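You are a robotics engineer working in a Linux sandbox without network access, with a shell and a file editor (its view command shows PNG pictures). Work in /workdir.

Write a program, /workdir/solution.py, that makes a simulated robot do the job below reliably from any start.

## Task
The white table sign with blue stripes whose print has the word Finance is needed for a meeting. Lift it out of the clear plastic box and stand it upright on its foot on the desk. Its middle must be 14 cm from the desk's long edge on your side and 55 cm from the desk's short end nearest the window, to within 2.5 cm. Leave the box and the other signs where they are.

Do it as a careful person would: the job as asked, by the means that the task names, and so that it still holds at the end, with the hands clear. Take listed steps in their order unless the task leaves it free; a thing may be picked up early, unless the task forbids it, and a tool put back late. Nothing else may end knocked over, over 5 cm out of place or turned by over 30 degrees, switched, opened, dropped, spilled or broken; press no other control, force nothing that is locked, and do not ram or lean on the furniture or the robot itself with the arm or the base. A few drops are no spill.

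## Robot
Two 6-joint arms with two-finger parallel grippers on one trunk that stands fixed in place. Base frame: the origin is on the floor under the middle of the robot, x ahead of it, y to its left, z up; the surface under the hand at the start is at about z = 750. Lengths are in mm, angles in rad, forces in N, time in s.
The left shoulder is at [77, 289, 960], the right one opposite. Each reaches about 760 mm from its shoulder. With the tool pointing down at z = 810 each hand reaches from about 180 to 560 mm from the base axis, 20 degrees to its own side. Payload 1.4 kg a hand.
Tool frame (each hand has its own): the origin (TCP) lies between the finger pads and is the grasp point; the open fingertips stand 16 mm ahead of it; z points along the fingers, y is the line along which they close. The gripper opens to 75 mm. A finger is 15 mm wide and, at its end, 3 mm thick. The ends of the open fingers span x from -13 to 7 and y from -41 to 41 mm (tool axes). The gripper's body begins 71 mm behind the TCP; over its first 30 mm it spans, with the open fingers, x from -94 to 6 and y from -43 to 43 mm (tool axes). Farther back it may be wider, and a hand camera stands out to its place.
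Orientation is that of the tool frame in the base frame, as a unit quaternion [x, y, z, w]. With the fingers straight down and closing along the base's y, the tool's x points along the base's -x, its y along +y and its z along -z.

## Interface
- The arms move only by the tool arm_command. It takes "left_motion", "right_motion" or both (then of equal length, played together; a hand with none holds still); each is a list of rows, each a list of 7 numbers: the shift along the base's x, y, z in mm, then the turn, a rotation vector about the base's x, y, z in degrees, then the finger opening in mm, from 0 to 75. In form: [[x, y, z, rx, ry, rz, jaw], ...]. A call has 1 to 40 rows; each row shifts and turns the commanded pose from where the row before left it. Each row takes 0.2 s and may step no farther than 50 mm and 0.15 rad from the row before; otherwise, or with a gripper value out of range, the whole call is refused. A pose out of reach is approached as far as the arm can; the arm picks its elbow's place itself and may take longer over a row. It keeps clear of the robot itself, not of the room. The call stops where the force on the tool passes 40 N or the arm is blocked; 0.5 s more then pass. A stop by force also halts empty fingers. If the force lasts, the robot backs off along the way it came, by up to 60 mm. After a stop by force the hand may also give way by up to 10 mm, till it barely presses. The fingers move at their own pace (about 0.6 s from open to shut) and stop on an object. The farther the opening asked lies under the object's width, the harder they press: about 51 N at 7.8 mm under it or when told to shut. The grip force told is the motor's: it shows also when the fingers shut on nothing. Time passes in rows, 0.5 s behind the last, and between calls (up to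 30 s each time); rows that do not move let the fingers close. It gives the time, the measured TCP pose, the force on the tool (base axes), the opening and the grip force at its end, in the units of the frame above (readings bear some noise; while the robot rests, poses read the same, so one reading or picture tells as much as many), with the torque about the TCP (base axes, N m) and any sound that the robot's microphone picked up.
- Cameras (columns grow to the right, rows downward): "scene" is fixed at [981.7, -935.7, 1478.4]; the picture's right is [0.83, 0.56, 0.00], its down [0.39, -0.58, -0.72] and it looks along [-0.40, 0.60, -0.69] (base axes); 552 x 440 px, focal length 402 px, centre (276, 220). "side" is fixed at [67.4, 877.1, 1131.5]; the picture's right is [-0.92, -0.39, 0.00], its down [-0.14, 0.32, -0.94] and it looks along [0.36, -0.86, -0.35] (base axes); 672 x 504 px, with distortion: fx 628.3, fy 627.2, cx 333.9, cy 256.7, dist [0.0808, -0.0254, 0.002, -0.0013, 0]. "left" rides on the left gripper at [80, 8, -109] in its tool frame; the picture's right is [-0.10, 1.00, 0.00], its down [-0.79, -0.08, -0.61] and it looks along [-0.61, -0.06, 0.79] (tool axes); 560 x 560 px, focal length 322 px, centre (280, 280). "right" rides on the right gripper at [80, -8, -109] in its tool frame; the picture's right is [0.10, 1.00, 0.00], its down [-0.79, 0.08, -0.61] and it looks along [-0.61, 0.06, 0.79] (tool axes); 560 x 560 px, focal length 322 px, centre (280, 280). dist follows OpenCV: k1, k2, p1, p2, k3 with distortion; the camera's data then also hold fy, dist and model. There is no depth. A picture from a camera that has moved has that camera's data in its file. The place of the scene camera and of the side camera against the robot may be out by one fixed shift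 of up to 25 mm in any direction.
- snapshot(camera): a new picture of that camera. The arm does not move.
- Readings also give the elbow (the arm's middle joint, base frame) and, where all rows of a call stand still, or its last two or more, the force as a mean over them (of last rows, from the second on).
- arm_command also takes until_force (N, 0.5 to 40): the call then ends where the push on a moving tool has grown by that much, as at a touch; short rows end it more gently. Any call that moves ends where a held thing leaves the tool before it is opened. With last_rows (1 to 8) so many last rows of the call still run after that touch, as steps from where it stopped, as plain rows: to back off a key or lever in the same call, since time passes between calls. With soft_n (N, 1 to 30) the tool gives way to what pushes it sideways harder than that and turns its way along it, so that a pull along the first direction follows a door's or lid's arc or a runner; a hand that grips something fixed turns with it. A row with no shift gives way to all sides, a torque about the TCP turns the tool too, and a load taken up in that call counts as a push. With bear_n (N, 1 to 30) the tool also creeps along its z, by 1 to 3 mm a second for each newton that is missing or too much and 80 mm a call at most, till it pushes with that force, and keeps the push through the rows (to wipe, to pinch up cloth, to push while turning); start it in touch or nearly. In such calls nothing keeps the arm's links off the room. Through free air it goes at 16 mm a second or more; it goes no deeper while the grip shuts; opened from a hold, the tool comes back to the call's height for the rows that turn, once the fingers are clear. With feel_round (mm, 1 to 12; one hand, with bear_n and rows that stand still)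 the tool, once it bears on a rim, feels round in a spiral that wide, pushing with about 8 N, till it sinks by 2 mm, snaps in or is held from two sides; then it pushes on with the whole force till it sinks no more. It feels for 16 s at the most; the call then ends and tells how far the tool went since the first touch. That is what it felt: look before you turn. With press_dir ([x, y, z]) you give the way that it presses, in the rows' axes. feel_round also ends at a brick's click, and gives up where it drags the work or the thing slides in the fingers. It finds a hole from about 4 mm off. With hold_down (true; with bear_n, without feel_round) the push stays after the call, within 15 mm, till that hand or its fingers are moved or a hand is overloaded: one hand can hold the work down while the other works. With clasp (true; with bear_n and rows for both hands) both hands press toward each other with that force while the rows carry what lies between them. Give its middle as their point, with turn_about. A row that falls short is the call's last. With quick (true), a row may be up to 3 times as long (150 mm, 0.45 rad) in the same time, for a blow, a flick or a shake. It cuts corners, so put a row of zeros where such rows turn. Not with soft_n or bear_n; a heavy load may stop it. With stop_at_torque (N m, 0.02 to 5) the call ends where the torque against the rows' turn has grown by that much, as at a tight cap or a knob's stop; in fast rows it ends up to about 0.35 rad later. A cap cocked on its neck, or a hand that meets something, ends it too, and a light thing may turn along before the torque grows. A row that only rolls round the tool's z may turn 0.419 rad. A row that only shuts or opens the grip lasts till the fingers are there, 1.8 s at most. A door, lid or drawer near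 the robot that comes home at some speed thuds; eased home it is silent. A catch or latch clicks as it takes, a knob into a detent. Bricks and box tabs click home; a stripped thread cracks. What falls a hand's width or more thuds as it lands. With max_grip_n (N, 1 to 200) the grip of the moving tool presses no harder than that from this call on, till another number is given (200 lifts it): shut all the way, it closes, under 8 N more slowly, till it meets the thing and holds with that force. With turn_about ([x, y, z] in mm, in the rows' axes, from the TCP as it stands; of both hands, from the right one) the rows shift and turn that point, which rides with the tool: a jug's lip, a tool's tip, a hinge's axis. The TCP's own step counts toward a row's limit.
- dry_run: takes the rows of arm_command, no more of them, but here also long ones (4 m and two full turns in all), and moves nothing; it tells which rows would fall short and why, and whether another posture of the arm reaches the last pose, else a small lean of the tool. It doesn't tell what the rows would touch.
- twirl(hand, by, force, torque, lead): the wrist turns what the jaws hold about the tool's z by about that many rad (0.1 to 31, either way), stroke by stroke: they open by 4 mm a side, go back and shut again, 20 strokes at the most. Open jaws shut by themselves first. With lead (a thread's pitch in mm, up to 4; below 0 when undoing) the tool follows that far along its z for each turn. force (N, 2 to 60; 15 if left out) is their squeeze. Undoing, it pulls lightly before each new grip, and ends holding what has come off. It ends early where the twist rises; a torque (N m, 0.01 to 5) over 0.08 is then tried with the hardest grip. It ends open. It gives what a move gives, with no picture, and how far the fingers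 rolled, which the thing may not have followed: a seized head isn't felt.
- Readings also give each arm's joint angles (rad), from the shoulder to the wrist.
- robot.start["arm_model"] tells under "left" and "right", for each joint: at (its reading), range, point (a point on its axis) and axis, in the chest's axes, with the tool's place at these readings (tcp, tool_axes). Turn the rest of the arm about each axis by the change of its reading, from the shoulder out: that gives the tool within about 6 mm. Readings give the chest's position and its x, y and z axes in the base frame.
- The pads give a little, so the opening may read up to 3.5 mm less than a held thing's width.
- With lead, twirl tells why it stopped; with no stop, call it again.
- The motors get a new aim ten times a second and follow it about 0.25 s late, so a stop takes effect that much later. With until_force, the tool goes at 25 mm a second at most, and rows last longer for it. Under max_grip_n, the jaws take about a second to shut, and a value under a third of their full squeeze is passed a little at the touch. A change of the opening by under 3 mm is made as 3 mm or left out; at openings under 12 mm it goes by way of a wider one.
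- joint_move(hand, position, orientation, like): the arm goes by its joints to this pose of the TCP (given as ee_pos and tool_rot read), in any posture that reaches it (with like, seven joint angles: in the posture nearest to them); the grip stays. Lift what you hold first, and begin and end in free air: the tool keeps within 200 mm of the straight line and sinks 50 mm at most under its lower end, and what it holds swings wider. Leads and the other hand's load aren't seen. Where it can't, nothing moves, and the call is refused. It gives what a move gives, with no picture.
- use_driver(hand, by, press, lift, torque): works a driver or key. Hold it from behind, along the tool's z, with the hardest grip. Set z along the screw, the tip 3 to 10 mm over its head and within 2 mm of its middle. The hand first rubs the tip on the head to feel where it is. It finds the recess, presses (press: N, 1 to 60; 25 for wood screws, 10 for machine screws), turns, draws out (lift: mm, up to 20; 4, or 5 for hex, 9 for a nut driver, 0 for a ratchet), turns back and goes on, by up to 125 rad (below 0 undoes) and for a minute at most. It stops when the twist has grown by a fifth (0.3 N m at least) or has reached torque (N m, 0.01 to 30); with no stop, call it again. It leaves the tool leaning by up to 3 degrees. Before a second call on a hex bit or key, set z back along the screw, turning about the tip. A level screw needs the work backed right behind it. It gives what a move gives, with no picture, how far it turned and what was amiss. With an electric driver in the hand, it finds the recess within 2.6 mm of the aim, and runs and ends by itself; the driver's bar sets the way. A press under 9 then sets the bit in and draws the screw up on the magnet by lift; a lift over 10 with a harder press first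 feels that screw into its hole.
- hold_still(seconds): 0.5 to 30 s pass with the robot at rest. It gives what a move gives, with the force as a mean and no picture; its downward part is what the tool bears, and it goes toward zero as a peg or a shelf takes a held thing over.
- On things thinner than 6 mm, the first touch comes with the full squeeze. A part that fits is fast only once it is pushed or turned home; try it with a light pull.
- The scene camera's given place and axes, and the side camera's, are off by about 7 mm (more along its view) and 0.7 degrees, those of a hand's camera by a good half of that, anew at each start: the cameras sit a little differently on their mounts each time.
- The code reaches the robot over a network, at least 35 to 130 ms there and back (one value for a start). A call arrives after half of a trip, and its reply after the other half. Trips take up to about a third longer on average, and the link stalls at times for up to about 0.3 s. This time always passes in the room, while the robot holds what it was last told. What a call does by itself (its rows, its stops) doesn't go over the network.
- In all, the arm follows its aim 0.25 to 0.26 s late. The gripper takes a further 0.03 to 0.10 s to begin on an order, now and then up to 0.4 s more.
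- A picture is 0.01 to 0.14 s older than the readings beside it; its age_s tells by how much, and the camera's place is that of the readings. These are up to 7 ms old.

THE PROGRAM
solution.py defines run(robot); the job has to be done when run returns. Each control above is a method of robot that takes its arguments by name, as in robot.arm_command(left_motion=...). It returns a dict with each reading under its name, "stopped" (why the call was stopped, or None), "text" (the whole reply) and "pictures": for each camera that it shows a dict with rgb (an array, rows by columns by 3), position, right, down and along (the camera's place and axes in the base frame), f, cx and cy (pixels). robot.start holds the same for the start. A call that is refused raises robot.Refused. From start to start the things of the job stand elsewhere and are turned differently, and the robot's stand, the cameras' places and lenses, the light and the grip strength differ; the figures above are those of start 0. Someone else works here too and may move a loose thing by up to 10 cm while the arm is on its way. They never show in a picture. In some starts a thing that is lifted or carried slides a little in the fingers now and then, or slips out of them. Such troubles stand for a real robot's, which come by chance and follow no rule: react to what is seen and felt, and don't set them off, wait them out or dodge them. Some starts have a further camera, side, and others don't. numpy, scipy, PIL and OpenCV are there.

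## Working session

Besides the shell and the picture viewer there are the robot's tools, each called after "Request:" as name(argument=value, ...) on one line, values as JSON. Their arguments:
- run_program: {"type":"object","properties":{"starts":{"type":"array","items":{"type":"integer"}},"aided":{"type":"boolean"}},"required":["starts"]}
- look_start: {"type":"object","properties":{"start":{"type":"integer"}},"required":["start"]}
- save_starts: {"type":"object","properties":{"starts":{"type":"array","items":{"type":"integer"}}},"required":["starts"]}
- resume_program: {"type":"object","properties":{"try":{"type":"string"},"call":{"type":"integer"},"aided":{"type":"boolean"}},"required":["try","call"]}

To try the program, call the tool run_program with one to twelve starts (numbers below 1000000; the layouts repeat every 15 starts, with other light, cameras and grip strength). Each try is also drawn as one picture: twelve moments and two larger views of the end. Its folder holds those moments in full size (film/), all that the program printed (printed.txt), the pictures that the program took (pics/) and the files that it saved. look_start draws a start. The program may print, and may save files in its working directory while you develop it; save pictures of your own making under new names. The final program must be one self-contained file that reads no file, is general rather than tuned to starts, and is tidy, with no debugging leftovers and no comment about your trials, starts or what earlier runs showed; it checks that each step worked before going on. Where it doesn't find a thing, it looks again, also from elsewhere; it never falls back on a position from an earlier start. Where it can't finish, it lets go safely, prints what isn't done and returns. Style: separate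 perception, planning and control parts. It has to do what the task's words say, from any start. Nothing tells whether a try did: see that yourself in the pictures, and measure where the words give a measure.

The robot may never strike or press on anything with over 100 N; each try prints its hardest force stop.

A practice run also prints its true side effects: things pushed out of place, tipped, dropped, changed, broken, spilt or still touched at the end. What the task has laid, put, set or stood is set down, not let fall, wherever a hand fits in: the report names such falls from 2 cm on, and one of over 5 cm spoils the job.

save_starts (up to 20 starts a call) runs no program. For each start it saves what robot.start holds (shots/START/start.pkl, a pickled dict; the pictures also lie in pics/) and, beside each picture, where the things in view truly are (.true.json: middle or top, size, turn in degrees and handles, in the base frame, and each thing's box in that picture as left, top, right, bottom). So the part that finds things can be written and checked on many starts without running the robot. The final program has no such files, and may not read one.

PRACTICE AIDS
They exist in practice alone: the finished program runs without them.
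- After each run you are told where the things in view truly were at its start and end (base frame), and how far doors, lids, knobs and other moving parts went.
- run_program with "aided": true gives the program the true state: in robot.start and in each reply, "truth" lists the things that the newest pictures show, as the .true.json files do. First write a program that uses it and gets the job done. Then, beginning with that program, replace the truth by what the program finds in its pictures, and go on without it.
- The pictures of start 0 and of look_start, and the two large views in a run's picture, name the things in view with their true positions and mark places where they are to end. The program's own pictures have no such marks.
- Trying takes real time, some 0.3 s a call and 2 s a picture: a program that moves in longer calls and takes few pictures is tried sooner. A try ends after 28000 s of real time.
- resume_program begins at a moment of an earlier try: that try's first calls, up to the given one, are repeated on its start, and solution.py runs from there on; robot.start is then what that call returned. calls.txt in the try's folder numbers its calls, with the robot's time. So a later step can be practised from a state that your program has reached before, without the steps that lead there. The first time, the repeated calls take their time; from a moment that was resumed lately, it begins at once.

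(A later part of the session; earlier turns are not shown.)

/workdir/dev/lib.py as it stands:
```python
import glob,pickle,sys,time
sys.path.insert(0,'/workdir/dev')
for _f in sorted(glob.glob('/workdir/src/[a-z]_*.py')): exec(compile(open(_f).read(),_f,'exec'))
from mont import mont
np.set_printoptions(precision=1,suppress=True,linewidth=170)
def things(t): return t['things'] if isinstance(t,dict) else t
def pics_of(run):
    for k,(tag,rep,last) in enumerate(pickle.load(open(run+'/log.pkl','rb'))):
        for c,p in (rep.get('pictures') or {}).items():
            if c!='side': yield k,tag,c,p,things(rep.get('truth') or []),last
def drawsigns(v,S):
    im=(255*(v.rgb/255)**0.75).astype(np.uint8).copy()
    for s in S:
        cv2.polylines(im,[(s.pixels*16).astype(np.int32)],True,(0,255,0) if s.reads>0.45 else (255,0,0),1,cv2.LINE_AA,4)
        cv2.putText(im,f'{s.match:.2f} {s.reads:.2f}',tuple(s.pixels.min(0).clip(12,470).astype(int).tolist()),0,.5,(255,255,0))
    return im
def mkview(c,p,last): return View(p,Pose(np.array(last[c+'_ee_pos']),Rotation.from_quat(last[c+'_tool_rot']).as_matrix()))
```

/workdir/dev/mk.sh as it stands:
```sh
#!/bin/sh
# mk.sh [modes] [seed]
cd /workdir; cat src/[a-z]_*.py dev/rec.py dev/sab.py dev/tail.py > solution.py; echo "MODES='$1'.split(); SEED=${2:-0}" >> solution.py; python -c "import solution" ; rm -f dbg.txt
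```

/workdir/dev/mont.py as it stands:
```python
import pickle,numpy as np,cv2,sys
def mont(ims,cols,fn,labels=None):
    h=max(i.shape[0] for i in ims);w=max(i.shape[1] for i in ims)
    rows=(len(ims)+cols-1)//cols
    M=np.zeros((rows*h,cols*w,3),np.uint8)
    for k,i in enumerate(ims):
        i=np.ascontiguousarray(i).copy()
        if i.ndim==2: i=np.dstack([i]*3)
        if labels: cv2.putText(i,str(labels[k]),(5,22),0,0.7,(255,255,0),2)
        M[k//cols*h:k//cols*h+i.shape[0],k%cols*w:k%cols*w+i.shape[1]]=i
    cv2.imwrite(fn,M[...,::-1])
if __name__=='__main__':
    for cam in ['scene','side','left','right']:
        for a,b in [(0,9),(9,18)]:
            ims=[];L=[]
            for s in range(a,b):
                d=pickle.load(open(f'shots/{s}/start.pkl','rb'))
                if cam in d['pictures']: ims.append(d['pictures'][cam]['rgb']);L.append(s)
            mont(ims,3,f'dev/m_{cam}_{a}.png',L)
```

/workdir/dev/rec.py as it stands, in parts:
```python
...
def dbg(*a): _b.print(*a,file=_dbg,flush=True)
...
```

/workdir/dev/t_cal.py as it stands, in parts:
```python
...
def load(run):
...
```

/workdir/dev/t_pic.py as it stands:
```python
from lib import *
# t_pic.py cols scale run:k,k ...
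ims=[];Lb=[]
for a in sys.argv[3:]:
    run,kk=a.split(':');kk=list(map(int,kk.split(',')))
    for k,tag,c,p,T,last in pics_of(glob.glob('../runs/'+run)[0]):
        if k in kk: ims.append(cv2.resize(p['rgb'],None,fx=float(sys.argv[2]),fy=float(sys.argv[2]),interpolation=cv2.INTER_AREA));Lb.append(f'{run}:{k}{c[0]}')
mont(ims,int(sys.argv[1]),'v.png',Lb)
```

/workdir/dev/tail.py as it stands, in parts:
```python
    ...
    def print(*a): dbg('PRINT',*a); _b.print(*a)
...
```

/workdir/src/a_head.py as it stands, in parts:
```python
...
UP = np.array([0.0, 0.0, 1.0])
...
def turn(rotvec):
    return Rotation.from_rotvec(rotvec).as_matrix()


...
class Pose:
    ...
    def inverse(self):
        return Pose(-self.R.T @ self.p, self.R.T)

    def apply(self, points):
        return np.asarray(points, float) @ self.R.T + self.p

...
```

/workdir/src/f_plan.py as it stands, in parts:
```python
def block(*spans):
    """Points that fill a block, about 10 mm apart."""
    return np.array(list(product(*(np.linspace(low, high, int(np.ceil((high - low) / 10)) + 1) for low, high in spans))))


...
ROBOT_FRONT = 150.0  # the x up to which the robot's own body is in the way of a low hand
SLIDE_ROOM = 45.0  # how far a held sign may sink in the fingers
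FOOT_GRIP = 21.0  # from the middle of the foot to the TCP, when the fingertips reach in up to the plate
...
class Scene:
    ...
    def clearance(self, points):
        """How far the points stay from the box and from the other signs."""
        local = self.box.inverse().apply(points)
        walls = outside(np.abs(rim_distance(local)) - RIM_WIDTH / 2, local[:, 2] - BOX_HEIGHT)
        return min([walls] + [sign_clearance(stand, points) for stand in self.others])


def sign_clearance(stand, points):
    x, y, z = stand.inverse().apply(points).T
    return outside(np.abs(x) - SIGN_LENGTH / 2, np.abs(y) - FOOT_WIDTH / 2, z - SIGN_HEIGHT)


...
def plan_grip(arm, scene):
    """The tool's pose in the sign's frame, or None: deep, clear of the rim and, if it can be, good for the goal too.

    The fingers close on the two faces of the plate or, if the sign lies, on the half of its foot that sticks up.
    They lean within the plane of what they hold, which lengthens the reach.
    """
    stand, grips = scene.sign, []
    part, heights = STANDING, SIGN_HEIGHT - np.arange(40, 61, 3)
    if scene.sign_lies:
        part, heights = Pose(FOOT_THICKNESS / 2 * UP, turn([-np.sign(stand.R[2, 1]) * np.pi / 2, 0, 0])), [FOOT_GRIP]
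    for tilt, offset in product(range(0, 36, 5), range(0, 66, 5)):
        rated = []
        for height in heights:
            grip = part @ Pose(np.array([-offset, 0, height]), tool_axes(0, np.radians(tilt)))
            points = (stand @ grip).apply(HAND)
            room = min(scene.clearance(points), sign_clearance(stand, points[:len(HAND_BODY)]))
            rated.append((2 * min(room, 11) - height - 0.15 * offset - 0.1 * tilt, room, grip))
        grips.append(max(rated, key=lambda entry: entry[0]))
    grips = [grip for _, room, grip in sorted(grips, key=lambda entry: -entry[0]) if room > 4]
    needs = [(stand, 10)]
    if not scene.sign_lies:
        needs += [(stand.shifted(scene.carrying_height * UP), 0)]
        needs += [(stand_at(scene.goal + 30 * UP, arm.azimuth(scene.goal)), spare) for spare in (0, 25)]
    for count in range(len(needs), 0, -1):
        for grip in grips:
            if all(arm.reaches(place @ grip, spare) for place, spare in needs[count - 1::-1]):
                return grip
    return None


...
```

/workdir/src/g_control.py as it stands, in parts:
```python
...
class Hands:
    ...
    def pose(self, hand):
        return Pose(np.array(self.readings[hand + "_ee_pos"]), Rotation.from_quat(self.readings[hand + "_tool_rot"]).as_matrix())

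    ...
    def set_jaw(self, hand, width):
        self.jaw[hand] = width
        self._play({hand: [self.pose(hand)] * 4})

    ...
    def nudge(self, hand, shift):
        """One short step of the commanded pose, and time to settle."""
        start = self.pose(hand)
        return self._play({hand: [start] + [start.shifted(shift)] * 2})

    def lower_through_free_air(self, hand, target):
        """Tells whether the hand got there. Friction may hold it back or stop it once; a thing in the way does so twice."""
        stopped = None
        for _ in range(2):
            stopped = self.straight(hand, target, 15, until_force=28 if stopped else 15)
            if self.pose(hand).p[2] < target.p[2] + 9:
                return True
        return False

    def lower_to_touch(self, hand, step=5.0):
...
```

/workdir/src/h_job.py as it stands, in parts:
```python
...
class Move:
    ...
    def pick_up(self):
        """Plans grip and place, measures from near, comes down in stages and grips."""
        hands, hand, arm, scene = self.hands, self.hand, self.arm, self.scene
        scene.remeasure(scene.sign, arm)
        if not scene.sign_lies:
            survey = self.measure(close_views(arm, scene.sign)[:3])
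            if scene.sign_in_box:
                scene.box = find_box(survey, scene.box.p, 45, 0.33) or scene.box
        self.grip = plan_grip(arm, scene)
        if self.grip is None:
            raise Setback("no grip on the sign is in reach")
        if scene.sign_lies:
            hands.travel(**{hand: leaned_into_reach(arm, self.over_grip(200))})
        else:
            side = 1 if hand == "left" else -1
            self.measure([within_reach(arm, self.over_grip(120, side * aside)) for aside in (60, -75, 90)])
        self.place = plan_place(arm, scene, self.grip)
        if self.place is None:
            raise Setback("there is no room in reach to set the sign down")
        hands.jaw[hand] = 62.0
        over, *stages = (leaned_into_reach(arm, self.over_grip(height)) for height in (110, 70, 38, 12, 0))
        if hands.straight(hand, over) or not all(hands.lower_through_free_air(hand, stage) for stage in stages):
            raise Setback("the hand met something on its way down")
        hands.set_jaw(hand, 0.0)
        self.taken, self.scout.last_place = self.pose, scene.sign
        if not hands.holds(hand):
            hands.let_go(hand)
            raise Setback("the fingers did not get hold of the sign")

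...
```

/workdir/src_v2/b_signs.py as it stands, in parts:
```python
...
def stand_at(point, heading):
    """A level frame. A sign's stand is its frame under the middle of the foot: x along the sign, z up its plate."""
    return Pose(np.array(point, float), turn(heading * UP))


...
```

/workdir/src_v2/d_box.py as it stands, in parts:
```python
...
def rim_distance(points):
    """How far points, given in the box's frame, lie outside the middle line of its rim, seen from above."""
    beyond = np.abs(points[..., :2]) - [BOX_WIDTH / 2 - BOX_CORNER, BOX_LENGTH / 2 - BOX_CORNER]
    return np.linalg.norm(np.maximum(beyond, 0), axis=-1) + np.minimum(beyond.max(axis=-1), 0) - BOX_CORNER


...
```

```bash
cd /workdir/dev; python - <<'E'
from lib import *
L=pickle.load(open('../runs/024_start89/log.pkl','rb'))
print(things(L[29][1]['truth'])[:6] if 0 else [t for t in things(L[29][1]['truth']) if 'box' in t['name'] and 'latch' not in t['name']])
for k in (27,28,29):
    rep=L[k][1]; P=Pose(np.array(rep['left_ee_pos']),turn(np.radians([.6,2.4,0]))@Rotation.from_quat(rep['left_tool_rot']).as_matrix())
    print(P.p,np.degrees(np.arcsin(P.R[0,2])),rep['left_force'],rep['left_wrist_torque'])
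box=stand_at([629.5,212,750],0)
parts=dict(body=block((-94, 6), (-45, 45), (-101, -71)),motor=block((-76, -12), (-32, 32), (-190, -101)),stalk=block((-12, 85), (-15, 15), (-137, -123)),cam=block((80, 106), (-22, 22), (-141, -113)),fing=block((-13, 7), (-36, 36), (-71, 16)))
for n,b in parts.items():
    w=P.apply(b); l=box.inverse().apply(w); e=np.column_stack([np.abs(rim_distance(l))-7,l[:,2]-141]); d=np.linalg.norm(np.maximum(e,0),axis=1)+np.minimum(e.max(1),0)
    print(n,d.min().round(1),b[d.argmin()],w[d.argmin()],'sign',round(sign_clearance(stand_at([630.5,210,750],0),w),1))
E
python t_pic.py 3 1 024_start89:20,22,29 2>&1 | tail -1
```

```text
[{'name': 'clear storage box', 'centre': [619.0, 217.0, 822.0], 'size': [413.0, 295.0, 145.0], 'yaw': -89.0, 'tilt': 0, 'foot_top_z': [750.0, 895.0]}]
[566.3 207.2 818.8] 35.186421107254546 [-1.9, 0.2, 3.1] [0.05, 0.19, -0.04]
[566.  208.1 817.5] 34.932533713320545 [-5.2, 1.4, 6.8] [0.03, 0.49, -0.02]
[566.3 207.9 816.8] 35.03889881516613 [-3.3, -0.4, 13.1] [0.01, 1.0, -0.06]
body 9.1 [   6.   45. -101.] [502.  250.8 896.1] sign 16.8
motor 27.4 [ -12.   32. -101.] [517.2 238.3 906.4] sign 50.2
stalk 12.7 [  26.8  -15.  -123. ] [474.2 190.  902.1] sign 68.8
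cam 43.9 [  80.  -22. -113.] [436.6 181.9 863.3] sign 94.1
fing 24.2 [  7.  36. -71.] [518.7 242.4 870.9] sign -23.5
```

```bash
cd /workdir; python - <<'E'
def sub(f,a,b,d='src/'):
    s=open(d+f).read(); assert s.count(a)==1,(f,a,s.count(a)); open(d+f,'w').write(s.replace(a,b))
sub('g_control.py',"""            if self.pose(hand).p[2] < target.p[2] + 9:
                return True
        return False
""","""            short = self.pose(hand).p[2] - target.p[2]
            if short < 9:
                return True
        self.nudge(hand, min(2 * short, 40) * UP)
        return False
""")
sub('h_job.py',"""        over, *stages = (leaned""","""        over, *stages, last = (leaned""")
sub('h_job.py',"""        hands.set_jaw(hand, 0.0)
        self.taken""","""        hands.lower_through_free_air(hand, last)  # if it falls short here, the fingers are deep enough all the same
        hands.set_jaw(hand, 0.0)
        self.taken""")
sub('f_plan.py',"""            rated.append((2 * min(room, 11) - height - 0.15 * offset - 0.1 * tilt, room, grip))
""","""            safety = 1.5 * min(room, 11) + 2 * min(scene.clearance(points - SAG * UP), 5)
            rated.append((safety - height - 0.15 * offset - 0.1 * tilt, room, grip))
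""")
sub('f_plan.py',"SLIDE_ROOM = 45.0","SAG = 8.0  # how much lower the hand may be than it is meant to\nSLIDE_ROOM = 45.0")
E
cd dev; python t_plan.py s; cd ..; dev/d.sh 024_start90 200 | sed -n '/DROPPED/,$p' | head -40
```

```text
0 L off 65 z 62 tilt 30 room 13 lift 1 v2 -> [0. 0.] h-28 low 106 1s
1 L off 55 z 52 tilt 15 room 13 lift 1 v4 -> [0. 0.] h-53 low 120 1s
2 L off 60 z 50 tilt 10 room 11 lift 1 v4 -> [0. 0.] h-43 low 118 1s
3 L off 60 z 50 tilt 10 room 11 lift 1 v4 -> [0. 0.] h-37 low 118 1s
4 L off 65 z 64 tilt 35 room 8 lift 1 v4 -> [0. 0.] h-30 low 96 1s
5 L off 60 z 58 tilt 25 room 11 lift 1 v3 -> [0. 0.] h-38 low 116 1s
6 L off 60 z 58 tilt 25 room 11 lift 1 v4 -> [0. 0.] h-47 low 116 1s
7 L off 60 z 50 tilt 10 room 11 lift 1 v4 -> [0. 0.] h-44 low 118 1s
8 L off 60 z 56 tilt 20 room 12 lift 1 v4 -> [0. 0.] h-50 low 120 1s
9 L off 60 z 50 tilt 10 room 11 lift 1 v4 -> [0. 0.] h-38 low 118 1s
10 L off 60 z 58 tilt 25 room 11 lift 1 v3 -> [0. 0.] h-47 low 116 1s
11 L off 65 z 50 tilt 15 room 13 lift 1 v4 -> [0. 0.] h-42 low 117 1s
12 L off 60 z 56 tilt 20 room 12 lift 1 v4 -> [0. 0.] h-41 low 120 1s
13 L off 65 z 62 tilt 30 room 13 lift 1 v4 -> [0. 0.] h-48 low 106 1s
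14 L off 65 z 64 tilt 35 room 8 lift 1 v3 -> [0. 0.] h-42 low 96 1s
PRINT Setback: DROPPED 8.
 >> find_box [560.3 60.1 750. ] h2 
 >> look_round goal [390.2 -200.5 750. ] sign [544. 14.2 775.1] h-71 up[52.8 18. ] box [560.3 60.1 750. ] h2 
 >> plan_grip off 10 depth 106 tilt 35
 52 pick_up/travel l t 85.9 n 11 d [157.6 -216.6 -78.5] at [545.6 29.6 999.9] F [-6.2, 2.2, -2.1] w 0.0 | S [600. 42. 768.] y110 t103 foot732
 >> plan_place None
PRINT Setback: there is no room in reach to set the sign down.
 >> find_box [557.3 60.1 750. ] h2 
 >> look_round goal [391.4 -199.9 750. ] sign [540.7 13.1 775.5] h-71 up[52.9 17.8] box [557.3 60.1 750. ] h2 
 >> plan_grip off 5 depth 106 tilt 35
 67 pick_up/travel l t 134.3 n 11 d [155.4 -221.3 -69.3] at [542.4 24.6 1000.6] F [-5.7, 2.7, -2.1] w 0.0 | S [600. 42. 768.] y110 t103 foot732
 >> plan_place [385.4 -361.3 764. ] h-109 up[30.3 -10.3]
 68 pick_up l t 146.7 n 7 d [3.1 -4.6 -95.1] at [547.9 18.4 907.2] F [-6.5, 2.6, -0.3] w 61.5 | S [600. 42. 768.] y110 t103 foot732
 69 pick_up/<genexpr>/lower_through_free_air l t 149.1 n 5 d [-2.4 1.6 -41.7] at [544.4 17.7 866. ] F [0.9, -0.4, 2.4] w 61.5 | S [600. 42. 768.] y110 t103 foot732
 70 pick_up/<genexpr>/lower_through_free_air l t 150.1 n 5 d [1.1 2.3 -32.5] at [543.8 18.8 862.8] F [-5.9, 2.1, -2.6] w 61.5 stopped in row 2 (left hand): the force on the tool changed by as much as 
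 71 pick_up/<genexpr>/lower_through_free_air l t 152.1 n 3 d [1.7 1.2 -29.3] at [544.9 17.8 836.5] F [-1.6, 1.1, -0.3] w 61.5 | S [600. 42. 768.] y110 t103 foot732
 72 pick_up/<genexpr>/lower_through_free_air l t 154.1 n 3 d [0.6 2.2 -29. ] at [544.9 20. 803.9] F [11.6, -3.9, -0.8] w 61.5 | S [600. 42. 768.] y110 t103 foot732
 73 pick_up/<genexpr>/lower_through_free_air l t 155.2 n 3 d [0.6 0. -8.4] at [546.4 19.7 801. ] F [7.0, -1.8, 1.3] w 61.5 | S [600. 42. 768.] y110 t103 foot732
 74 pick_up/set_jaw l t 156.8 n 3 d [0. 0. 0.] at [547.1 20. 800.5] F [4.8, -1.3, 0.9] w 4.0 | S [589. 38. 768.] y109 t103 foot732
 75 lift/go l t 158.3 n 5 d [0. 0. 64.8] at [540. 23.2 845.2] F [-1.5, 0.5, -3.4] w 4.0 | S [582. 41. 812.] y109 t102 foot775
 76 lift/go l t 160.8 n 12 d [7.1 -3.2 171.3] at [548.7 20. 1006.2] F [-4.4, 1.9, -1.7] w 4.0 REACH | S [596. 32. 980.] y108 t93 foot934
 78 h/carry/go/travel l t 163.3 n 3 d [-2.2 -0.2 46.1] at [546.3 20.2 1037.8] F [-6.6, 2.5, -5.4] w 4.0 | S [595. 30. 1013.] y107 t90 foot962
 79 h/carry/go/travel l t 167.2 n 19 d [-185.7 -348.5 -4.6] at [367.7 -323.3 1053.4] F [0.3, -0.5, 0.3] w 0.0 stopped in row 17 (left hand): the held thing left the tool; the commanded pose is now the
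 80 put_back/let_go/set_jaw l t 168.7 n 3 d [0. 0. 0.] at [368.2 -323. 1051.3] F [-0.5, 0.9, -1.0] w 55.0 | S [589. -388. 764.] y80 t103 foot728
 81 put_back/let_go l t 170.7 n 7 d [-42.8 78.9 44.1] at [326.7 -247. 1090.7] F [2.1, -5.1, 1.8] w 55.0 | S [589. -388. 764.] y80 t103 foot728
PRINT Setback: the sign slipped out of the fingers.
 >> find_box [575.3 69.1 750. ] h0 
 >> look_round goal [385.1 -196. 750. ] sign [541.1 -370. 775.9] h-99 up[55.2 -8.2] box [575.3 69.1 750. ] h0 
 >> plan_grip ? True
PRINT Setback: no grip on the sign is in reach.
 >> find_box [575.3 66.1 750. ] h0 
 >> look_round goal [390.4 -197.4 750. ] sign [543.7 -372. 775.3] h-99 up[55.2 -8.5] box [575.3 66.1 750. ] h0 
 >> plan_grip ? True
PRINT Setback: no grip on the sign is in reach.
 >> find_box [572.3 63.1 750. ] h2 
 >> look_round goal [389.8 -198.7 750. ] sign [543.5 -373.2 775.3] h-99 up[55.2 -8.5] box [572.3 63.1 750. ] h2 
 >> plan_grip ? True
PRINT Setback: no grip on the sign is in reach.
 >> find_box [572.3 63.1 750. ] h2 
 >> look_round goal [389.5 -197.4 750. ] sign [544.3 -372.4 775.3] h-99 up[55.2 -8.5] box [572.3 63.1 750. ] h2 
```

```bash
cd /workdir; dev/mk.sh "back shallow" 2
```

```text
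(no output)
```

Request:
run_program(starts=[89,93,94,95,96], aided=true)

```text
start 89: the program ran to its end; ended at 319 s after 237 calls; force stops 0; side effects: none; picture: runs/025_start89/film.png
truly, at the start (base frame, mm): table sign middle [620.0, 215.0, 808.0], turned 0.0 degrees; right desk top [590.0, -180.0, 750.0], turned -90.0 degrees; left latch of the clear box middle [617.0, 425.0, 860.0], turned to 158.0 degrees (shut 0.0, open 158.0); right latch of the clear box middle [621.0, 9.0, 860.0], turned to 158.0 degrees (shut 0.0, open 158.0); table sign middle [700.0, 600.0, 804.0], turned -76.0 degrees; table sign middle [496.0, -426.0, 804.0], turned 174.0 degrees; clear storage box middle [619.0, 217.0, 822.0], turned -89.0 degrees
truly, at the end (base frame, mm): table sign middle [620.0, 215.0, 808.0], turned 0.0 degrees; right desk top [590.0, -180.0, 750.0], turned -90.0 degrees; clear storage box middle [619.0, 217.0, 822.0], turned -89.0 degrees; right latch of the clear box middle [621.0, 9.0, 860.0], turned to 158.0 degrees (shut 0.0, open 158.0); table sign middle [496.0, -426.0, 804.0], turned 174.0 degrees
truly, parts that move: left latch of the clear box turns from 0 (shut) to 158 (open) degrees: 158 at the start, 158 to 158 on the way, 158 at the end; right latch of the clear box turns from 0 (shut) to 158 (open) degrees: 158 at the start, 158 to 158 on the way, 158 at the end
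Setback: the sign that was looked at is another one.
Setback: the sign was not found.
Setback: the sign was not found.
Setback: the sign was not found.
Setback: the sign was not found.
Setback: the sign was not found.
Setback: the sign was not found.
Setback: the sign could not be read from near.
Setback: the sign was not found.
Not done: the sign was not found.

start 93: the program ran to its end; ended at 182 s after 114 calls; force stops 0; side effects: none; picture: runs/025_start93/film.png
truly, at the start (base frame, mm): table sign middle [520.0, 326.0, 808.0], turned 0.0 degrees; right desk top [490.0, -80.0, 750.0], turned -90.0 degrees; left latch of the clear box middle [517.0, 536.0, 860.0], turned to 158.0 degrees (shut 0.0, open 158.0); right latch of the clear box middle [521.0, 120.0, 860.0], turned to 158.0 degrees (shut 0.0, open 158.0); table sign middle [396.0, -315.0, 804.0], turned 174.0 degrees; clear storage box middle [519.0, 328.0, 822.0], turned -89.0 degrees; table sign middle [600.0, 700.0, 804.0], turned -76.0 degrees
truly, at the end (base frame, mm): table sign middle [346.0, -149.0, 804.0], turned -51.0 degrees; right desk top [490.0, -80.0, 750.0], turned -90.0 degrees; right latch of the clear box middle [521.0, 120.0, 860.0], turned to 158.0 degrees (shut 0.0, open 158.0); clear storage box middle [519.0, 328.0, 822.0], turned -89.0 degrees; table sign middle [396.0, -315.0, 804.0], turned 174.0 degrees; left latch of the clear box middle [517.0, 536.0, 860.0], turned to 158.0 degrees (shut 0.0, open 158.0)
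truly, parts that move: left latch of the clear box turns from 0 (shut) to 158 (open) degrees: 158 at the start, 158 to 158 on the way, 158 at the end; right latch of the clear box turns from 0 (shut) to 158 (open) degrees: 158 at the start, 158 to 158 on the way, 158 at the end
Setback: BACK.
Done: the sign stands 8 mm from its place.

start 94: the program ran to its end; ended at 206 s after 122 calls; force stops 0; side effects: none; picture: runs/025_start94/film.png
truly, at the start (base frame, mm): table sign middle [620.0, 242.0, 808.0], turned 0.0 degrees; right desk top [590.0, -180.0, 750.0], turned -90.0 degrees; left latch of the clear box middle [617.0, 452.0, 860.0], turned to 158.0 degrees (shut 0.0, open 158.0); table sign middle [496.0, -399.0, 804.0], turned 174.0 degrees; right latch of the clear box middle [621.0, 36.0, 860.0], turned to 158.0 degrees (shut 0.0, open 158.0); table sign middle [700.0, 600.0, 804.0], turned -76.0 degrees; clear storage box middle [619.0, 244.0, 822.0], turned -89.0 degrees
truly, at the end (base frame, mm): table sign middle [444.0, -258.0, 804.0], turned -37.0 degrees; right desk top [590.0, -180.0, 750.0], turned -90.0 degrees; clear storage box middle [619.0, 244.0, 822.0], turned -89.0 degrees; left latch of the clear box middle [617.0, 452.0, 860.0], turned to 158.0 degrees (shut 0.0, open 158.0); right latch of the clear box middle [621.0, 36.0, 860.0], turned to 158.0 degrees (shut 0.0, open 158.0); table sign middle [496.0, -399.0, 804.0], turned 174.0 degrees
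truly, parts that move: left latch of the clear box turns from 0 (shut) to 158 (open) degrees: 158 at the start, 158 to 158 on the way, 158 at the end; right latch of the clear box turns from 0 (shut) to 158 (open) degrees: 158 at the start, 158 to 158 on the way, 158 at the end
Setback: BACK.
Done: the sign stands 5 mm from its place.

start 95: the program ran to its end; ended at 174 s after 106 calls; force stops 0; side effects: none; picture: runs/025_start95/film.png
truly, at the start (base frame, mm): table sign middle [570.0, 130.0, 808.0], turned 0.0 degrees; right desk top [540.0, -130.0, 750.0], turned -90.0 degrees; left latch of the clear box middle [567.0, 340.0, 860.0], turned to 158.0 degrees (shut 0.0, open 158.0); right latch of the clear box middle [571.0, -76.0, 860.0], turned to 158.0 degrees (shut 0.0, open 158.0); table sign middle [650.0, 650.0, 804.0], turned -76.0 degrees; clear storage box middle [569.0, 132.0, 822.0], turned -89.0 degrees
truly, at the end (base frame, mm): table sign middle [391.0, -202.0, 804.0], turned -37.0 degrees; right desk top [540.0, -130.0, 750.0], turned -90.0 degrees; left latch of the clear box middle [566.0, 340.0, 860.0], turned to 158.0 degrees (shut 0.0, open 158.0); clear storage box middle [568.0, 132.0, 822.0], turned -89.0 degrees; table sign middle [446.0, -511.0, 804.0], turned 174.0 degrees; right latch of the clear box middle [570.0, -76.0, 860.0], turned to 158.0 degrees (shut 0.0, open 158.0)
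truly, parts that move: left latch of the clear box turns from 0 (shut) to 158 (open) degrees: 158 at the start, 158 to 158 on the way, 158 at the end; right latch of the clear box turns from 0 (shut) to 158 (open) degrees: 158 at the start, 158 to 158 on the way, 158 at the end; right cable flap turns from 0 (shut) to 100 (open) degrees: -0 at the start, -0 to -0 on the way, -0 at the end
Setback: BACK.
Done: the sign stands 1 mm from its place.

start 96: the program ran to its end; ended at 180 s after 108 calls; force stops 0; side effects: none; picture: runs/025_start96/film.png
truly, at the start (base frame, mm): table sign middle [520.0, 212.0, 808.0], turned 0.0 degrees; right desk top [490.0, -180.0, 750.0], turned -90.0 degrees; left latch of the clear box middle [517.0, 422.0, 860.0], turned to 158.0 degrees (shut 0.0, open 158.0); table sign middle [396.0, -429.0, 804.0], turned 174.0 degrees; right latch of the clear box middle [521.0, 6.0, 860.0], turned to 158.0 degrees (shut 0.0, open 158.0); clear storage box middle [519.0, 214.0, 822.0], turned -89.0 degrees; table sign middle [711.0, -237.0, 804.0], turned -67.0 degrees; table sign middle [600.0, 600.0, 804.0], turned -76.0 degrees
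truly, at the end (base frame, mm): table sign middle [341.0, -259.0, 804.0], turned -48.0 degrees; right desk top [490.0, -180.0, 750.0], turned -90.0 degrees; clear storage box middle [519.0, 214.0, 822.0], turned -89.0 degrees; left latch of the clear box middle [517.0, 422.0, 860.0], turned to 158.0 degrees (shut 0.0, open 158.0); table sign middle [396.0, -429.0, 804.0], turned 174.0 degrees; right latch of the clear box middle [521.0, 6.0, 860.0], turned to 158.0 degrees (shut 0.0, open 158.0)
truly, parts that move: left latch of the clear box turns from 0 (shut) to 158 (open) degrees: 158 at the start, 158 to 158 on the way, 158 at the end; right latch of the clear box turns from 0 (shut) to 158 (open) degrees: 158 at the start, 158 to 158 on the way, 158 at the end
Setback: BACK.
Done: the sign stands 2 mm from its place.
```

```bash
cd /workdir; python dev/sum.py 025; grep -v "snapshot\|swing" runs/025_start89/dbg.txt | cut -c1-220 | sed -n 1,36p
```

```text
025_start89 SABOTAGE shallow | seen[181. 452.] g60/40/35 SETBACK: THE SIGN THAT WAS LOOKED AT IS ANOTHER ONE. SETBACK: THE SIGN WAS NOT FOUND. SETBACK: THE SIGN WAS NOT FOUND. SETBACK: THE SIGN WAS NOT FOUND. SETBACK: THE SIGN WAS NOT FOUND. SETBACK: THE SIGN WAS NOT FOUND. SETBACK: THE SIGN WAS NOT FOUND. | seen[269. 869.] SETBACK: THE SIGN COULD NOT BE READ FROM NEAR. SETBACK: THE SIGN WAS NOT FOUND. NOT DONE: THE SIGN WAS NOT FOUND.
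025_start93 SABOTAGE back | seen[178. 469.] g60/58/10 dz-6 3t3f44 -0t1f228 W-60.2,-0.4,41.8 2t2f239 7t2f242 7t2f208 0t1f222 0t1f223 0t1f19 1t1f10 rel[180. 480.] SETBACK: BACK. | seen[179. 473.] g60/58/10 dz-6 4t3f44 0t1f225 W-60.2,-0.5,41.5 2t2f242 7t2f240 7t1f129 7t1f43 BLIND rel[6. 1.] | seen[7. 4.]
025_start94 SABOTAGE back | seen[170. 492.] g60/40/35 dz6 5t3f38 0t1f230 W-60.1,,0.1,58.6 -1t1f257 6t2f242 8t3f198 1t0f219 1t0f221 -1t1f33 1t1f10 rel[185. 486.] SETBACK: BACK. | seen[175. 487.] g65/40/35 dz9 5t4f33 -0t1f231 W-65.1,,0.1,61.3 -12t2f266 -16t17f231 11t3f130 8t1f45 7t1f17 rel[ 4. -8.] | seen[ 3. -4.]
025_start95 SABOTAGE back | seen[179. 333.] g65/49/25 dz3 6t4f32 0t1f227 W-65.,,0.,,56.3 1t1f257 8t2f237 8t2f206 2t0f221 -0t1f30 2t1f12 rel[179. 334.] SETBACK: BACK. | seen[178. 337.] g60/49/25 dz2 32t2f11 29t2f199 W-59.3,-0.1,83.2 30t1f246 18t20f236 35t1f138 36t0f47 37t1f15 rel[ 1. -2.] | seen[1. 0.]
025_start96 SABOTAGE back | seen[176. 460.] g65/52/25 dz1 5t4f37 0t1f226 W-65.1,,0.,,49.7 1t0f250 6t1f246 8t2f199 2t0f221 2t0f221 0t1f24 2t1f8 rel[181. 461.] SETBACK: BACK. | seen[178. 460.] g60/49/25 dz1 4t3f41 1t1f226 W-60.1,,0.,,50.5 1t0f252 6t1f246 7t1f125 8t1f32 8t0f11 rel[ 1. -9.] | seen[ 1. -2.]
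SABOTAGE shallow
  1 g/look_round/raise_hands/straight l t 1.2 n 3 d [ 0.   0.  68.8] at [ 334.8  516.3 1013. ] F [-0.9, 0.6, -2.7] w 75.0   
  2 g/look_round/raise_hands/straight r t 2.4 n 3 d [ 0.   0.  25.5] at [ 309.6 -118.2 1015.4] F [-4.8, -1.6, -4.3] w 75.0   
  3 g/look_round/sweep/travel l t 4.9 n 10 d [  45.4 -118.4   56.9] at [ 381.6  403.9 1073.2] F [2.8, 2.7, 2.5] w 0.0   | S [620. 215. 808.] y0 t0 foot754
    >> find [[636.6 212.9 798.3] l2 m0.90 r0.64 v1.0 a3578] [[ 520.1 -437.3  778.9] l1 m0.95 r0.44 v1.0 a3172]
    >> find [[624.2 211.9 811.2] l1 m0.91 r0.75 v1.0 a6376] [[ 517.5 -456.7  786.7] l2 m0.95 r0.56 v0.9 a2294]
  7 g/look_round/sweep/travel r t 10.1 n 9 d [-69.5 -56.   24.2] at [ 239.5 -172.7 1045. ] F [1.7, 0.3, 2.5] w 0.0   | S [620. 215. 808.] y0 t0 foot754
    >> find [[ 824.4 -218.8  793.3] l6 m0.93 r0.26 v0.9 a5147]
    >> find [[565.9 216.5 762.7] l5 m0.88 r0.65 v1.0 a4104] [[ 509.9 -437.8  789.9] l4 m0.72 r0.38 v1.0 a3215]
    >> find [[ 781.9 -198.2  756.1] l6 m0.91 r0.30 v0.9 a3958]
    >> find 
    >> find [[  121.2 -1429.3   751.5] l118 m0.51 r0.38 v0.8 a2531]
    >> find_box [620.6 193.9 750. ] h0 up[0. 0.]
    >> look_round goal [ 439.8 -258.2  750. ] sign [620.6 193.9 750.6] h179 up[0. 0.] box [620.6 193.9 750. ] h0 up[0. 0.] others [array([ 816.2, -229.7]), array([ 482.5, -463.9])]
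 17 pick_up/measure/g/measure/travel l t 21.0 n 7 d [153.7  13.  -91. ] at [542.1 247.  989.6] F [-5.4, 1.0, -1.8] w 0.0   | S [620. 215. 808.] y0 t0 foot754
    >> find [[628.6 209.4 812.3] l1 m0.97 r0.72 v1.0 a10228]
    >> measure [626.5 208.1 750.3] h-178 up[0. 0.] err [-0.4  0.7  0. ] m0.97 r0.72
    >> find_box [626.5 211.1 750. ] h2 up[0. 0.]
    >> plan_grip off 60 depth 40 tilt 35
 19 pick_up/measure/g/measure/travel l t 25.9 n 10 d [ 22.8  19.5 -51.8] at [568.1 268.3 928.4] F [6.0, 0.0, 1.3] w 0.0   | S [620. 215. 808.] y0 t0 foot754
    >> find [[653.5 207.3 807.2] l1 m0.88 r0.27 v1.0 a11568]
PRINT Setback: the sign that was looked at is another one.
 21 g/look_round/raise_hands/straight l t 27.7 n 5 d [ 0.   0.  91.6] at [ 568.2  269.9 1030.6] F [-6.8, 0.2, -2.8] w 0.0   | S [620. 215. 808.] y0 t0 foot754
 22 g/look_round/sweep/travel l t 30.1 n 9 d [-187.9  128.    39.4] at [ 384.3  398.7 1064. ] F [3.1, 0.6, 1.0] w 0.0   | S [620. 215. 808.] y0 t0 foot754
    >> find [[634.2 218.1 801.4] l2 m0.90 r0.62 v1.0 a3666] [[ 525.7 -437.4  778.2] l2 m0.96 r0.39 v1.0 a3168]
    >> find [[625.1 212.  811.1] l1 m0.91 r0.76 v1.0 a6149]
 26 g/look_round/sweep/travel r t 37.4 n 19 d [ 54.9 304.4  -2.3] at [ 241.9 -175.3 1042.3] F [-0.5, -1.7, -1.1] w 0.0   | S [620. 215. 808.] y0 t0 foot754
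    >> find [[ 822.7 -218.5  793. ] l6 m0.91 r0.28 v0.9 a5242]
    >> find [[565.1 214.  764.8] l5 m0.88 r0.62 v1.0 a4046] [[ 512.1 -438.9  789. ] l4 m0.73 r0.41 v1.0 a3386]
    >> find [[ 781.6 -197.5  756.4] l6 m0.92 r0.26 v0.9 a4010]
    >> find 
    >> find 
 36 g/look_round/sweep/travel l t 49.6 n 14 d [-101.9 -132.7    6.6] at [ 289.6  106.6 1070. ] F [3.0, -1.7, 3.2] w 0.0   | S [620. 215. 808.] y0 t0 foot754
    >> find [[ 854.6 -240.5  823.1] l2 m0.97 r0.30 v1.0 a2048] [[759.3 645.9 784.3] l11 m0.84 r0.33 v0.5 a5628]
    >> find [[709.1 612.  822. ] l3 m0.93 r0.51 v1.0 a3584] [[670.  938.1 822.1] l2 m0.97 r0.61 v0.6 a3776] [[683.6 988.9 745.2] l93 m0.75 r0.17 v0.7 a1493]
    >> find [[673.3 949.3 827.5] l2 m0.95 r0.34 v1.0 a2312] [[ 695.4 1017.6  740.3] l94 m0.72 r0.09 v1.0 a967]
```

```bash
cd /workdir/dev; cat t_pic.py; python t_pic.py 3 1 025_start89:18,20 024_start89:20
```

```text
from lib import *
# t_pic.py cols scale run:k,k ...
ims=[];Lb=[]
for a in sys.argv[3:]:
    run,kk=a.split(':');kk=list(map(int,kk.split(',')))
    for k,tag,c,p,T,last in pics_of(glob.glob('../runs/'+run)[0]):
        if k in kk: ims.append(cv2.resize(p['rgb'],None,fx=float(sys.argv[2]),fy=float(sys.argv[2]),interpolation=cv2.INTER_AREA));Lb.append(f'{run}:{k}{c[0]}')
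mont(ims,int(sys.argv[1]),'v.png',Lb)
```

View /workdir/dev/v.png

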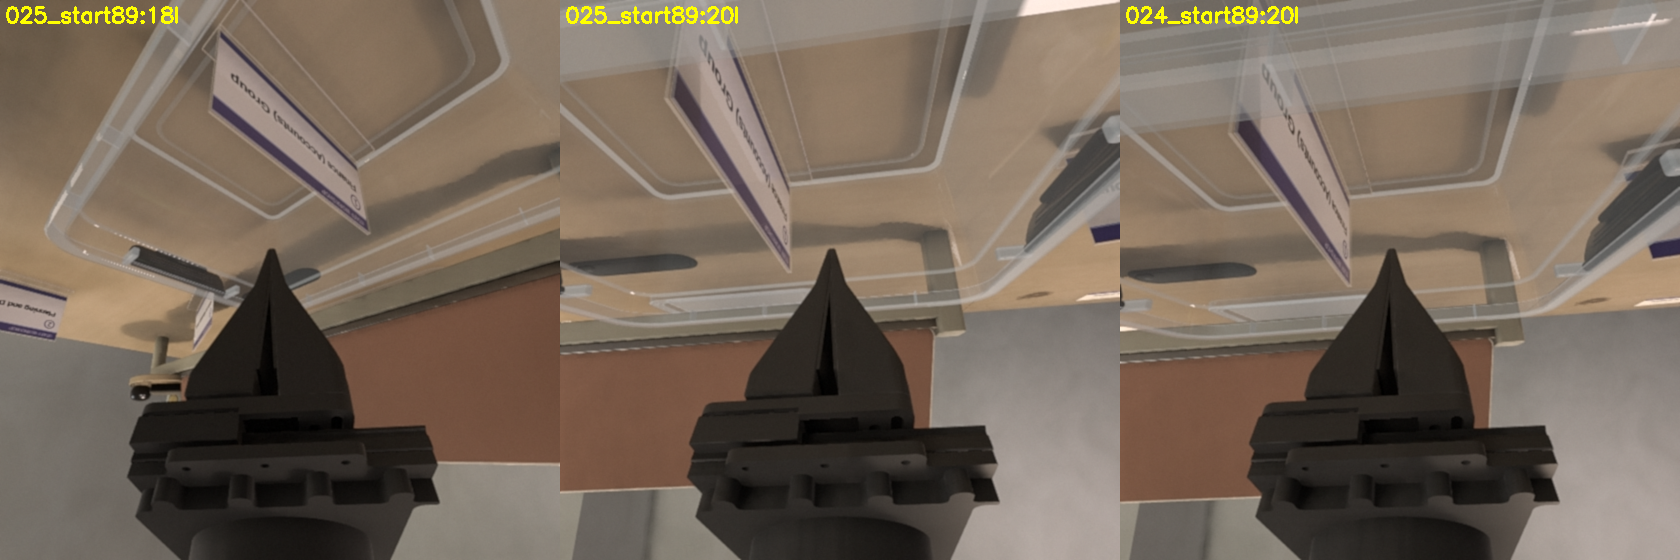

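```bash
cd /workdir; python - <<'E'
import glob,re,collections
R=collections.defaultdict(list)
for run in sorted(glob.glob('runs/01[3-9]*')+glob.glob('runs/02*')):
    try: L=open(run+'/dbg.txt').read().split('\n')
    except: continue
    st=int(run.split('start')[1]); seq=[];n=0
    for l in L:
        if 'snapshot' in l and 'measure' in l: n+=1
        m=re.search(r'>> measure \[ *(\S+) +(\S+) .* m(\S+) r(\S+)',l)
        if m: seq.append((n,float(m[1]),float(m[2]),m[3],m[4])); n=0
        if len(seq)==2: break
    if len(seq)==2: a,b=seq; R[st%15].append(f'{st}:{a[0]}r{a[4][1:]}/{b[0]}m{b[3][1:]}r{b[4][1:]}({b[1]-a[1]:.0f},{b[2]-a[2]:.0f})')
for k in sorted(R): print(k,*R[k])
E
```

```text
0 30:1r.80/1m.92r.56(2,0) 45:1r.79/1m.90r.69(-2,1) 75:1r.78/1m.72r.70(4,-2) 90:1r.77/1m.75r.71(3,4)
1 1111:1r.81/1m.91r.73(4,-4) 61:1r.81/1m.94r.73(2,-5) 61:1r.81/1m.94r.75(2,-5) 61:1r.81/1m.94r.76(3,-5) 61:1r.81/1m.94r.76(3,-5) 61:1r.81/1m.94r.73(2,-5) 91:1r.79/1m.94r.73(2,-4)
2 707:1r.77/1m.93r.65(-7,0) 47:1r.67/2m.93r.73(5,-8) 62:1r.77/1m.91r.69(-6,-2) 62:1r.77/1m.90r.71(-6,-1) 62:1r.78/1m.91r.71(-6,-1) 77:1r.77/1m.86r.67(-4,-1) 92:1r.72/1m.94r.66(-4,-4)
3 33:1r.81/1m.92r.71(-1,-6) 303:1r.78/1m.79r.66(-1,-3) 33:1r.80/1m.94r.72(-1,-7) 48:1r.70/1m.90r.61(-2,-7) 63:1r.76/1m.91r.57(-1,-1) 93:1r.79/1m.93r.75(-2,-3)
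4 49:1r.77/1m.91r.69(-0,-5) 64:1r.80/1m.88r.71(3,-2) 79:1r.72/2m.94r.67(1,-1) 94:1r.80/1m.86r.68(3,-6)
5 20:1r.79/1m.95r.63(-0,1) 1010:1r.78/1m.89r.65(3,-1) 80:1r.70/1m.69r.58(-0,0) 95:1r.80/1m.87r.74(-1,-1)
6 21:1r.80/1m.94r.70(2,-5) 606:1r.76/1m.88r.66(-0,-3) 66:1r.77/1m.85r.67(-2,-4) 66:1r.76/1m.85r.67(-2,-3) 81:1r.80/1m.90r.66(3,-3) 96:1r.79/1m.93r.68(2,-7)
7 22:1r.77/1m.85r.70(-0,2) 202:1r.78/1m.89r.68(0,1) 82:1r.78/1m.85r.69(-3,-1)
8 23:1r.80/1m.84r.68(-0,-6) 83:1r.79/1m.92r.67(-1,-10)
9 24:1r.78/2m.88r.70(1,-3) 909:1r.68/1m.80r.63(-0,8) 54:1r.77/1m.92r.66(-2,5) 69:1r.79/1m.85r.69(2,0) 69:1r.78/1m.85r.68(1,0) 84:1r.80/1m.94r.75(1,-2) 84:1r.80/1m.94r.72(1,-2)
10 25:1r.79/1m.94r.70(-3,-3) 505:1r.79/1m.94r.74(-1,-2) 55:1r.74/1m.76r.58(-2,2) 70:1r.74/3m.86r.66(-4,6) 85:1r.70/2m.92r.69(5,1)
11 26:1r.77/2m.87r.71(-3,-3) 101:1r.78/1m.94r.70(1,1) 71:1r.73/1m.92r.62(-1,-6) 86:1r.81/1m.95r.77(-2,-2)
12 27:1r.71/2m.92r.76(5,2) 72:1r.76/1m.80r.69(-9,-3) 87:1r.72/2m.93r.77(5,2)
13 28:1r.74/1m.89r.42(1,2) 808:1r.78/1m.92r.66(-2,-4) 73:1r.79/1m.90r.70(4,-3) 88:1r.74/1m.92r.57(1,-5)
14 29:1r.80/1m.89r.65(6,-9) 404:1r.78/1m.94r.64(1,-6) 74:1r.80/2m.94r.72(-1,-5) 89:1r.74/2m.88r.60(4,1)
```

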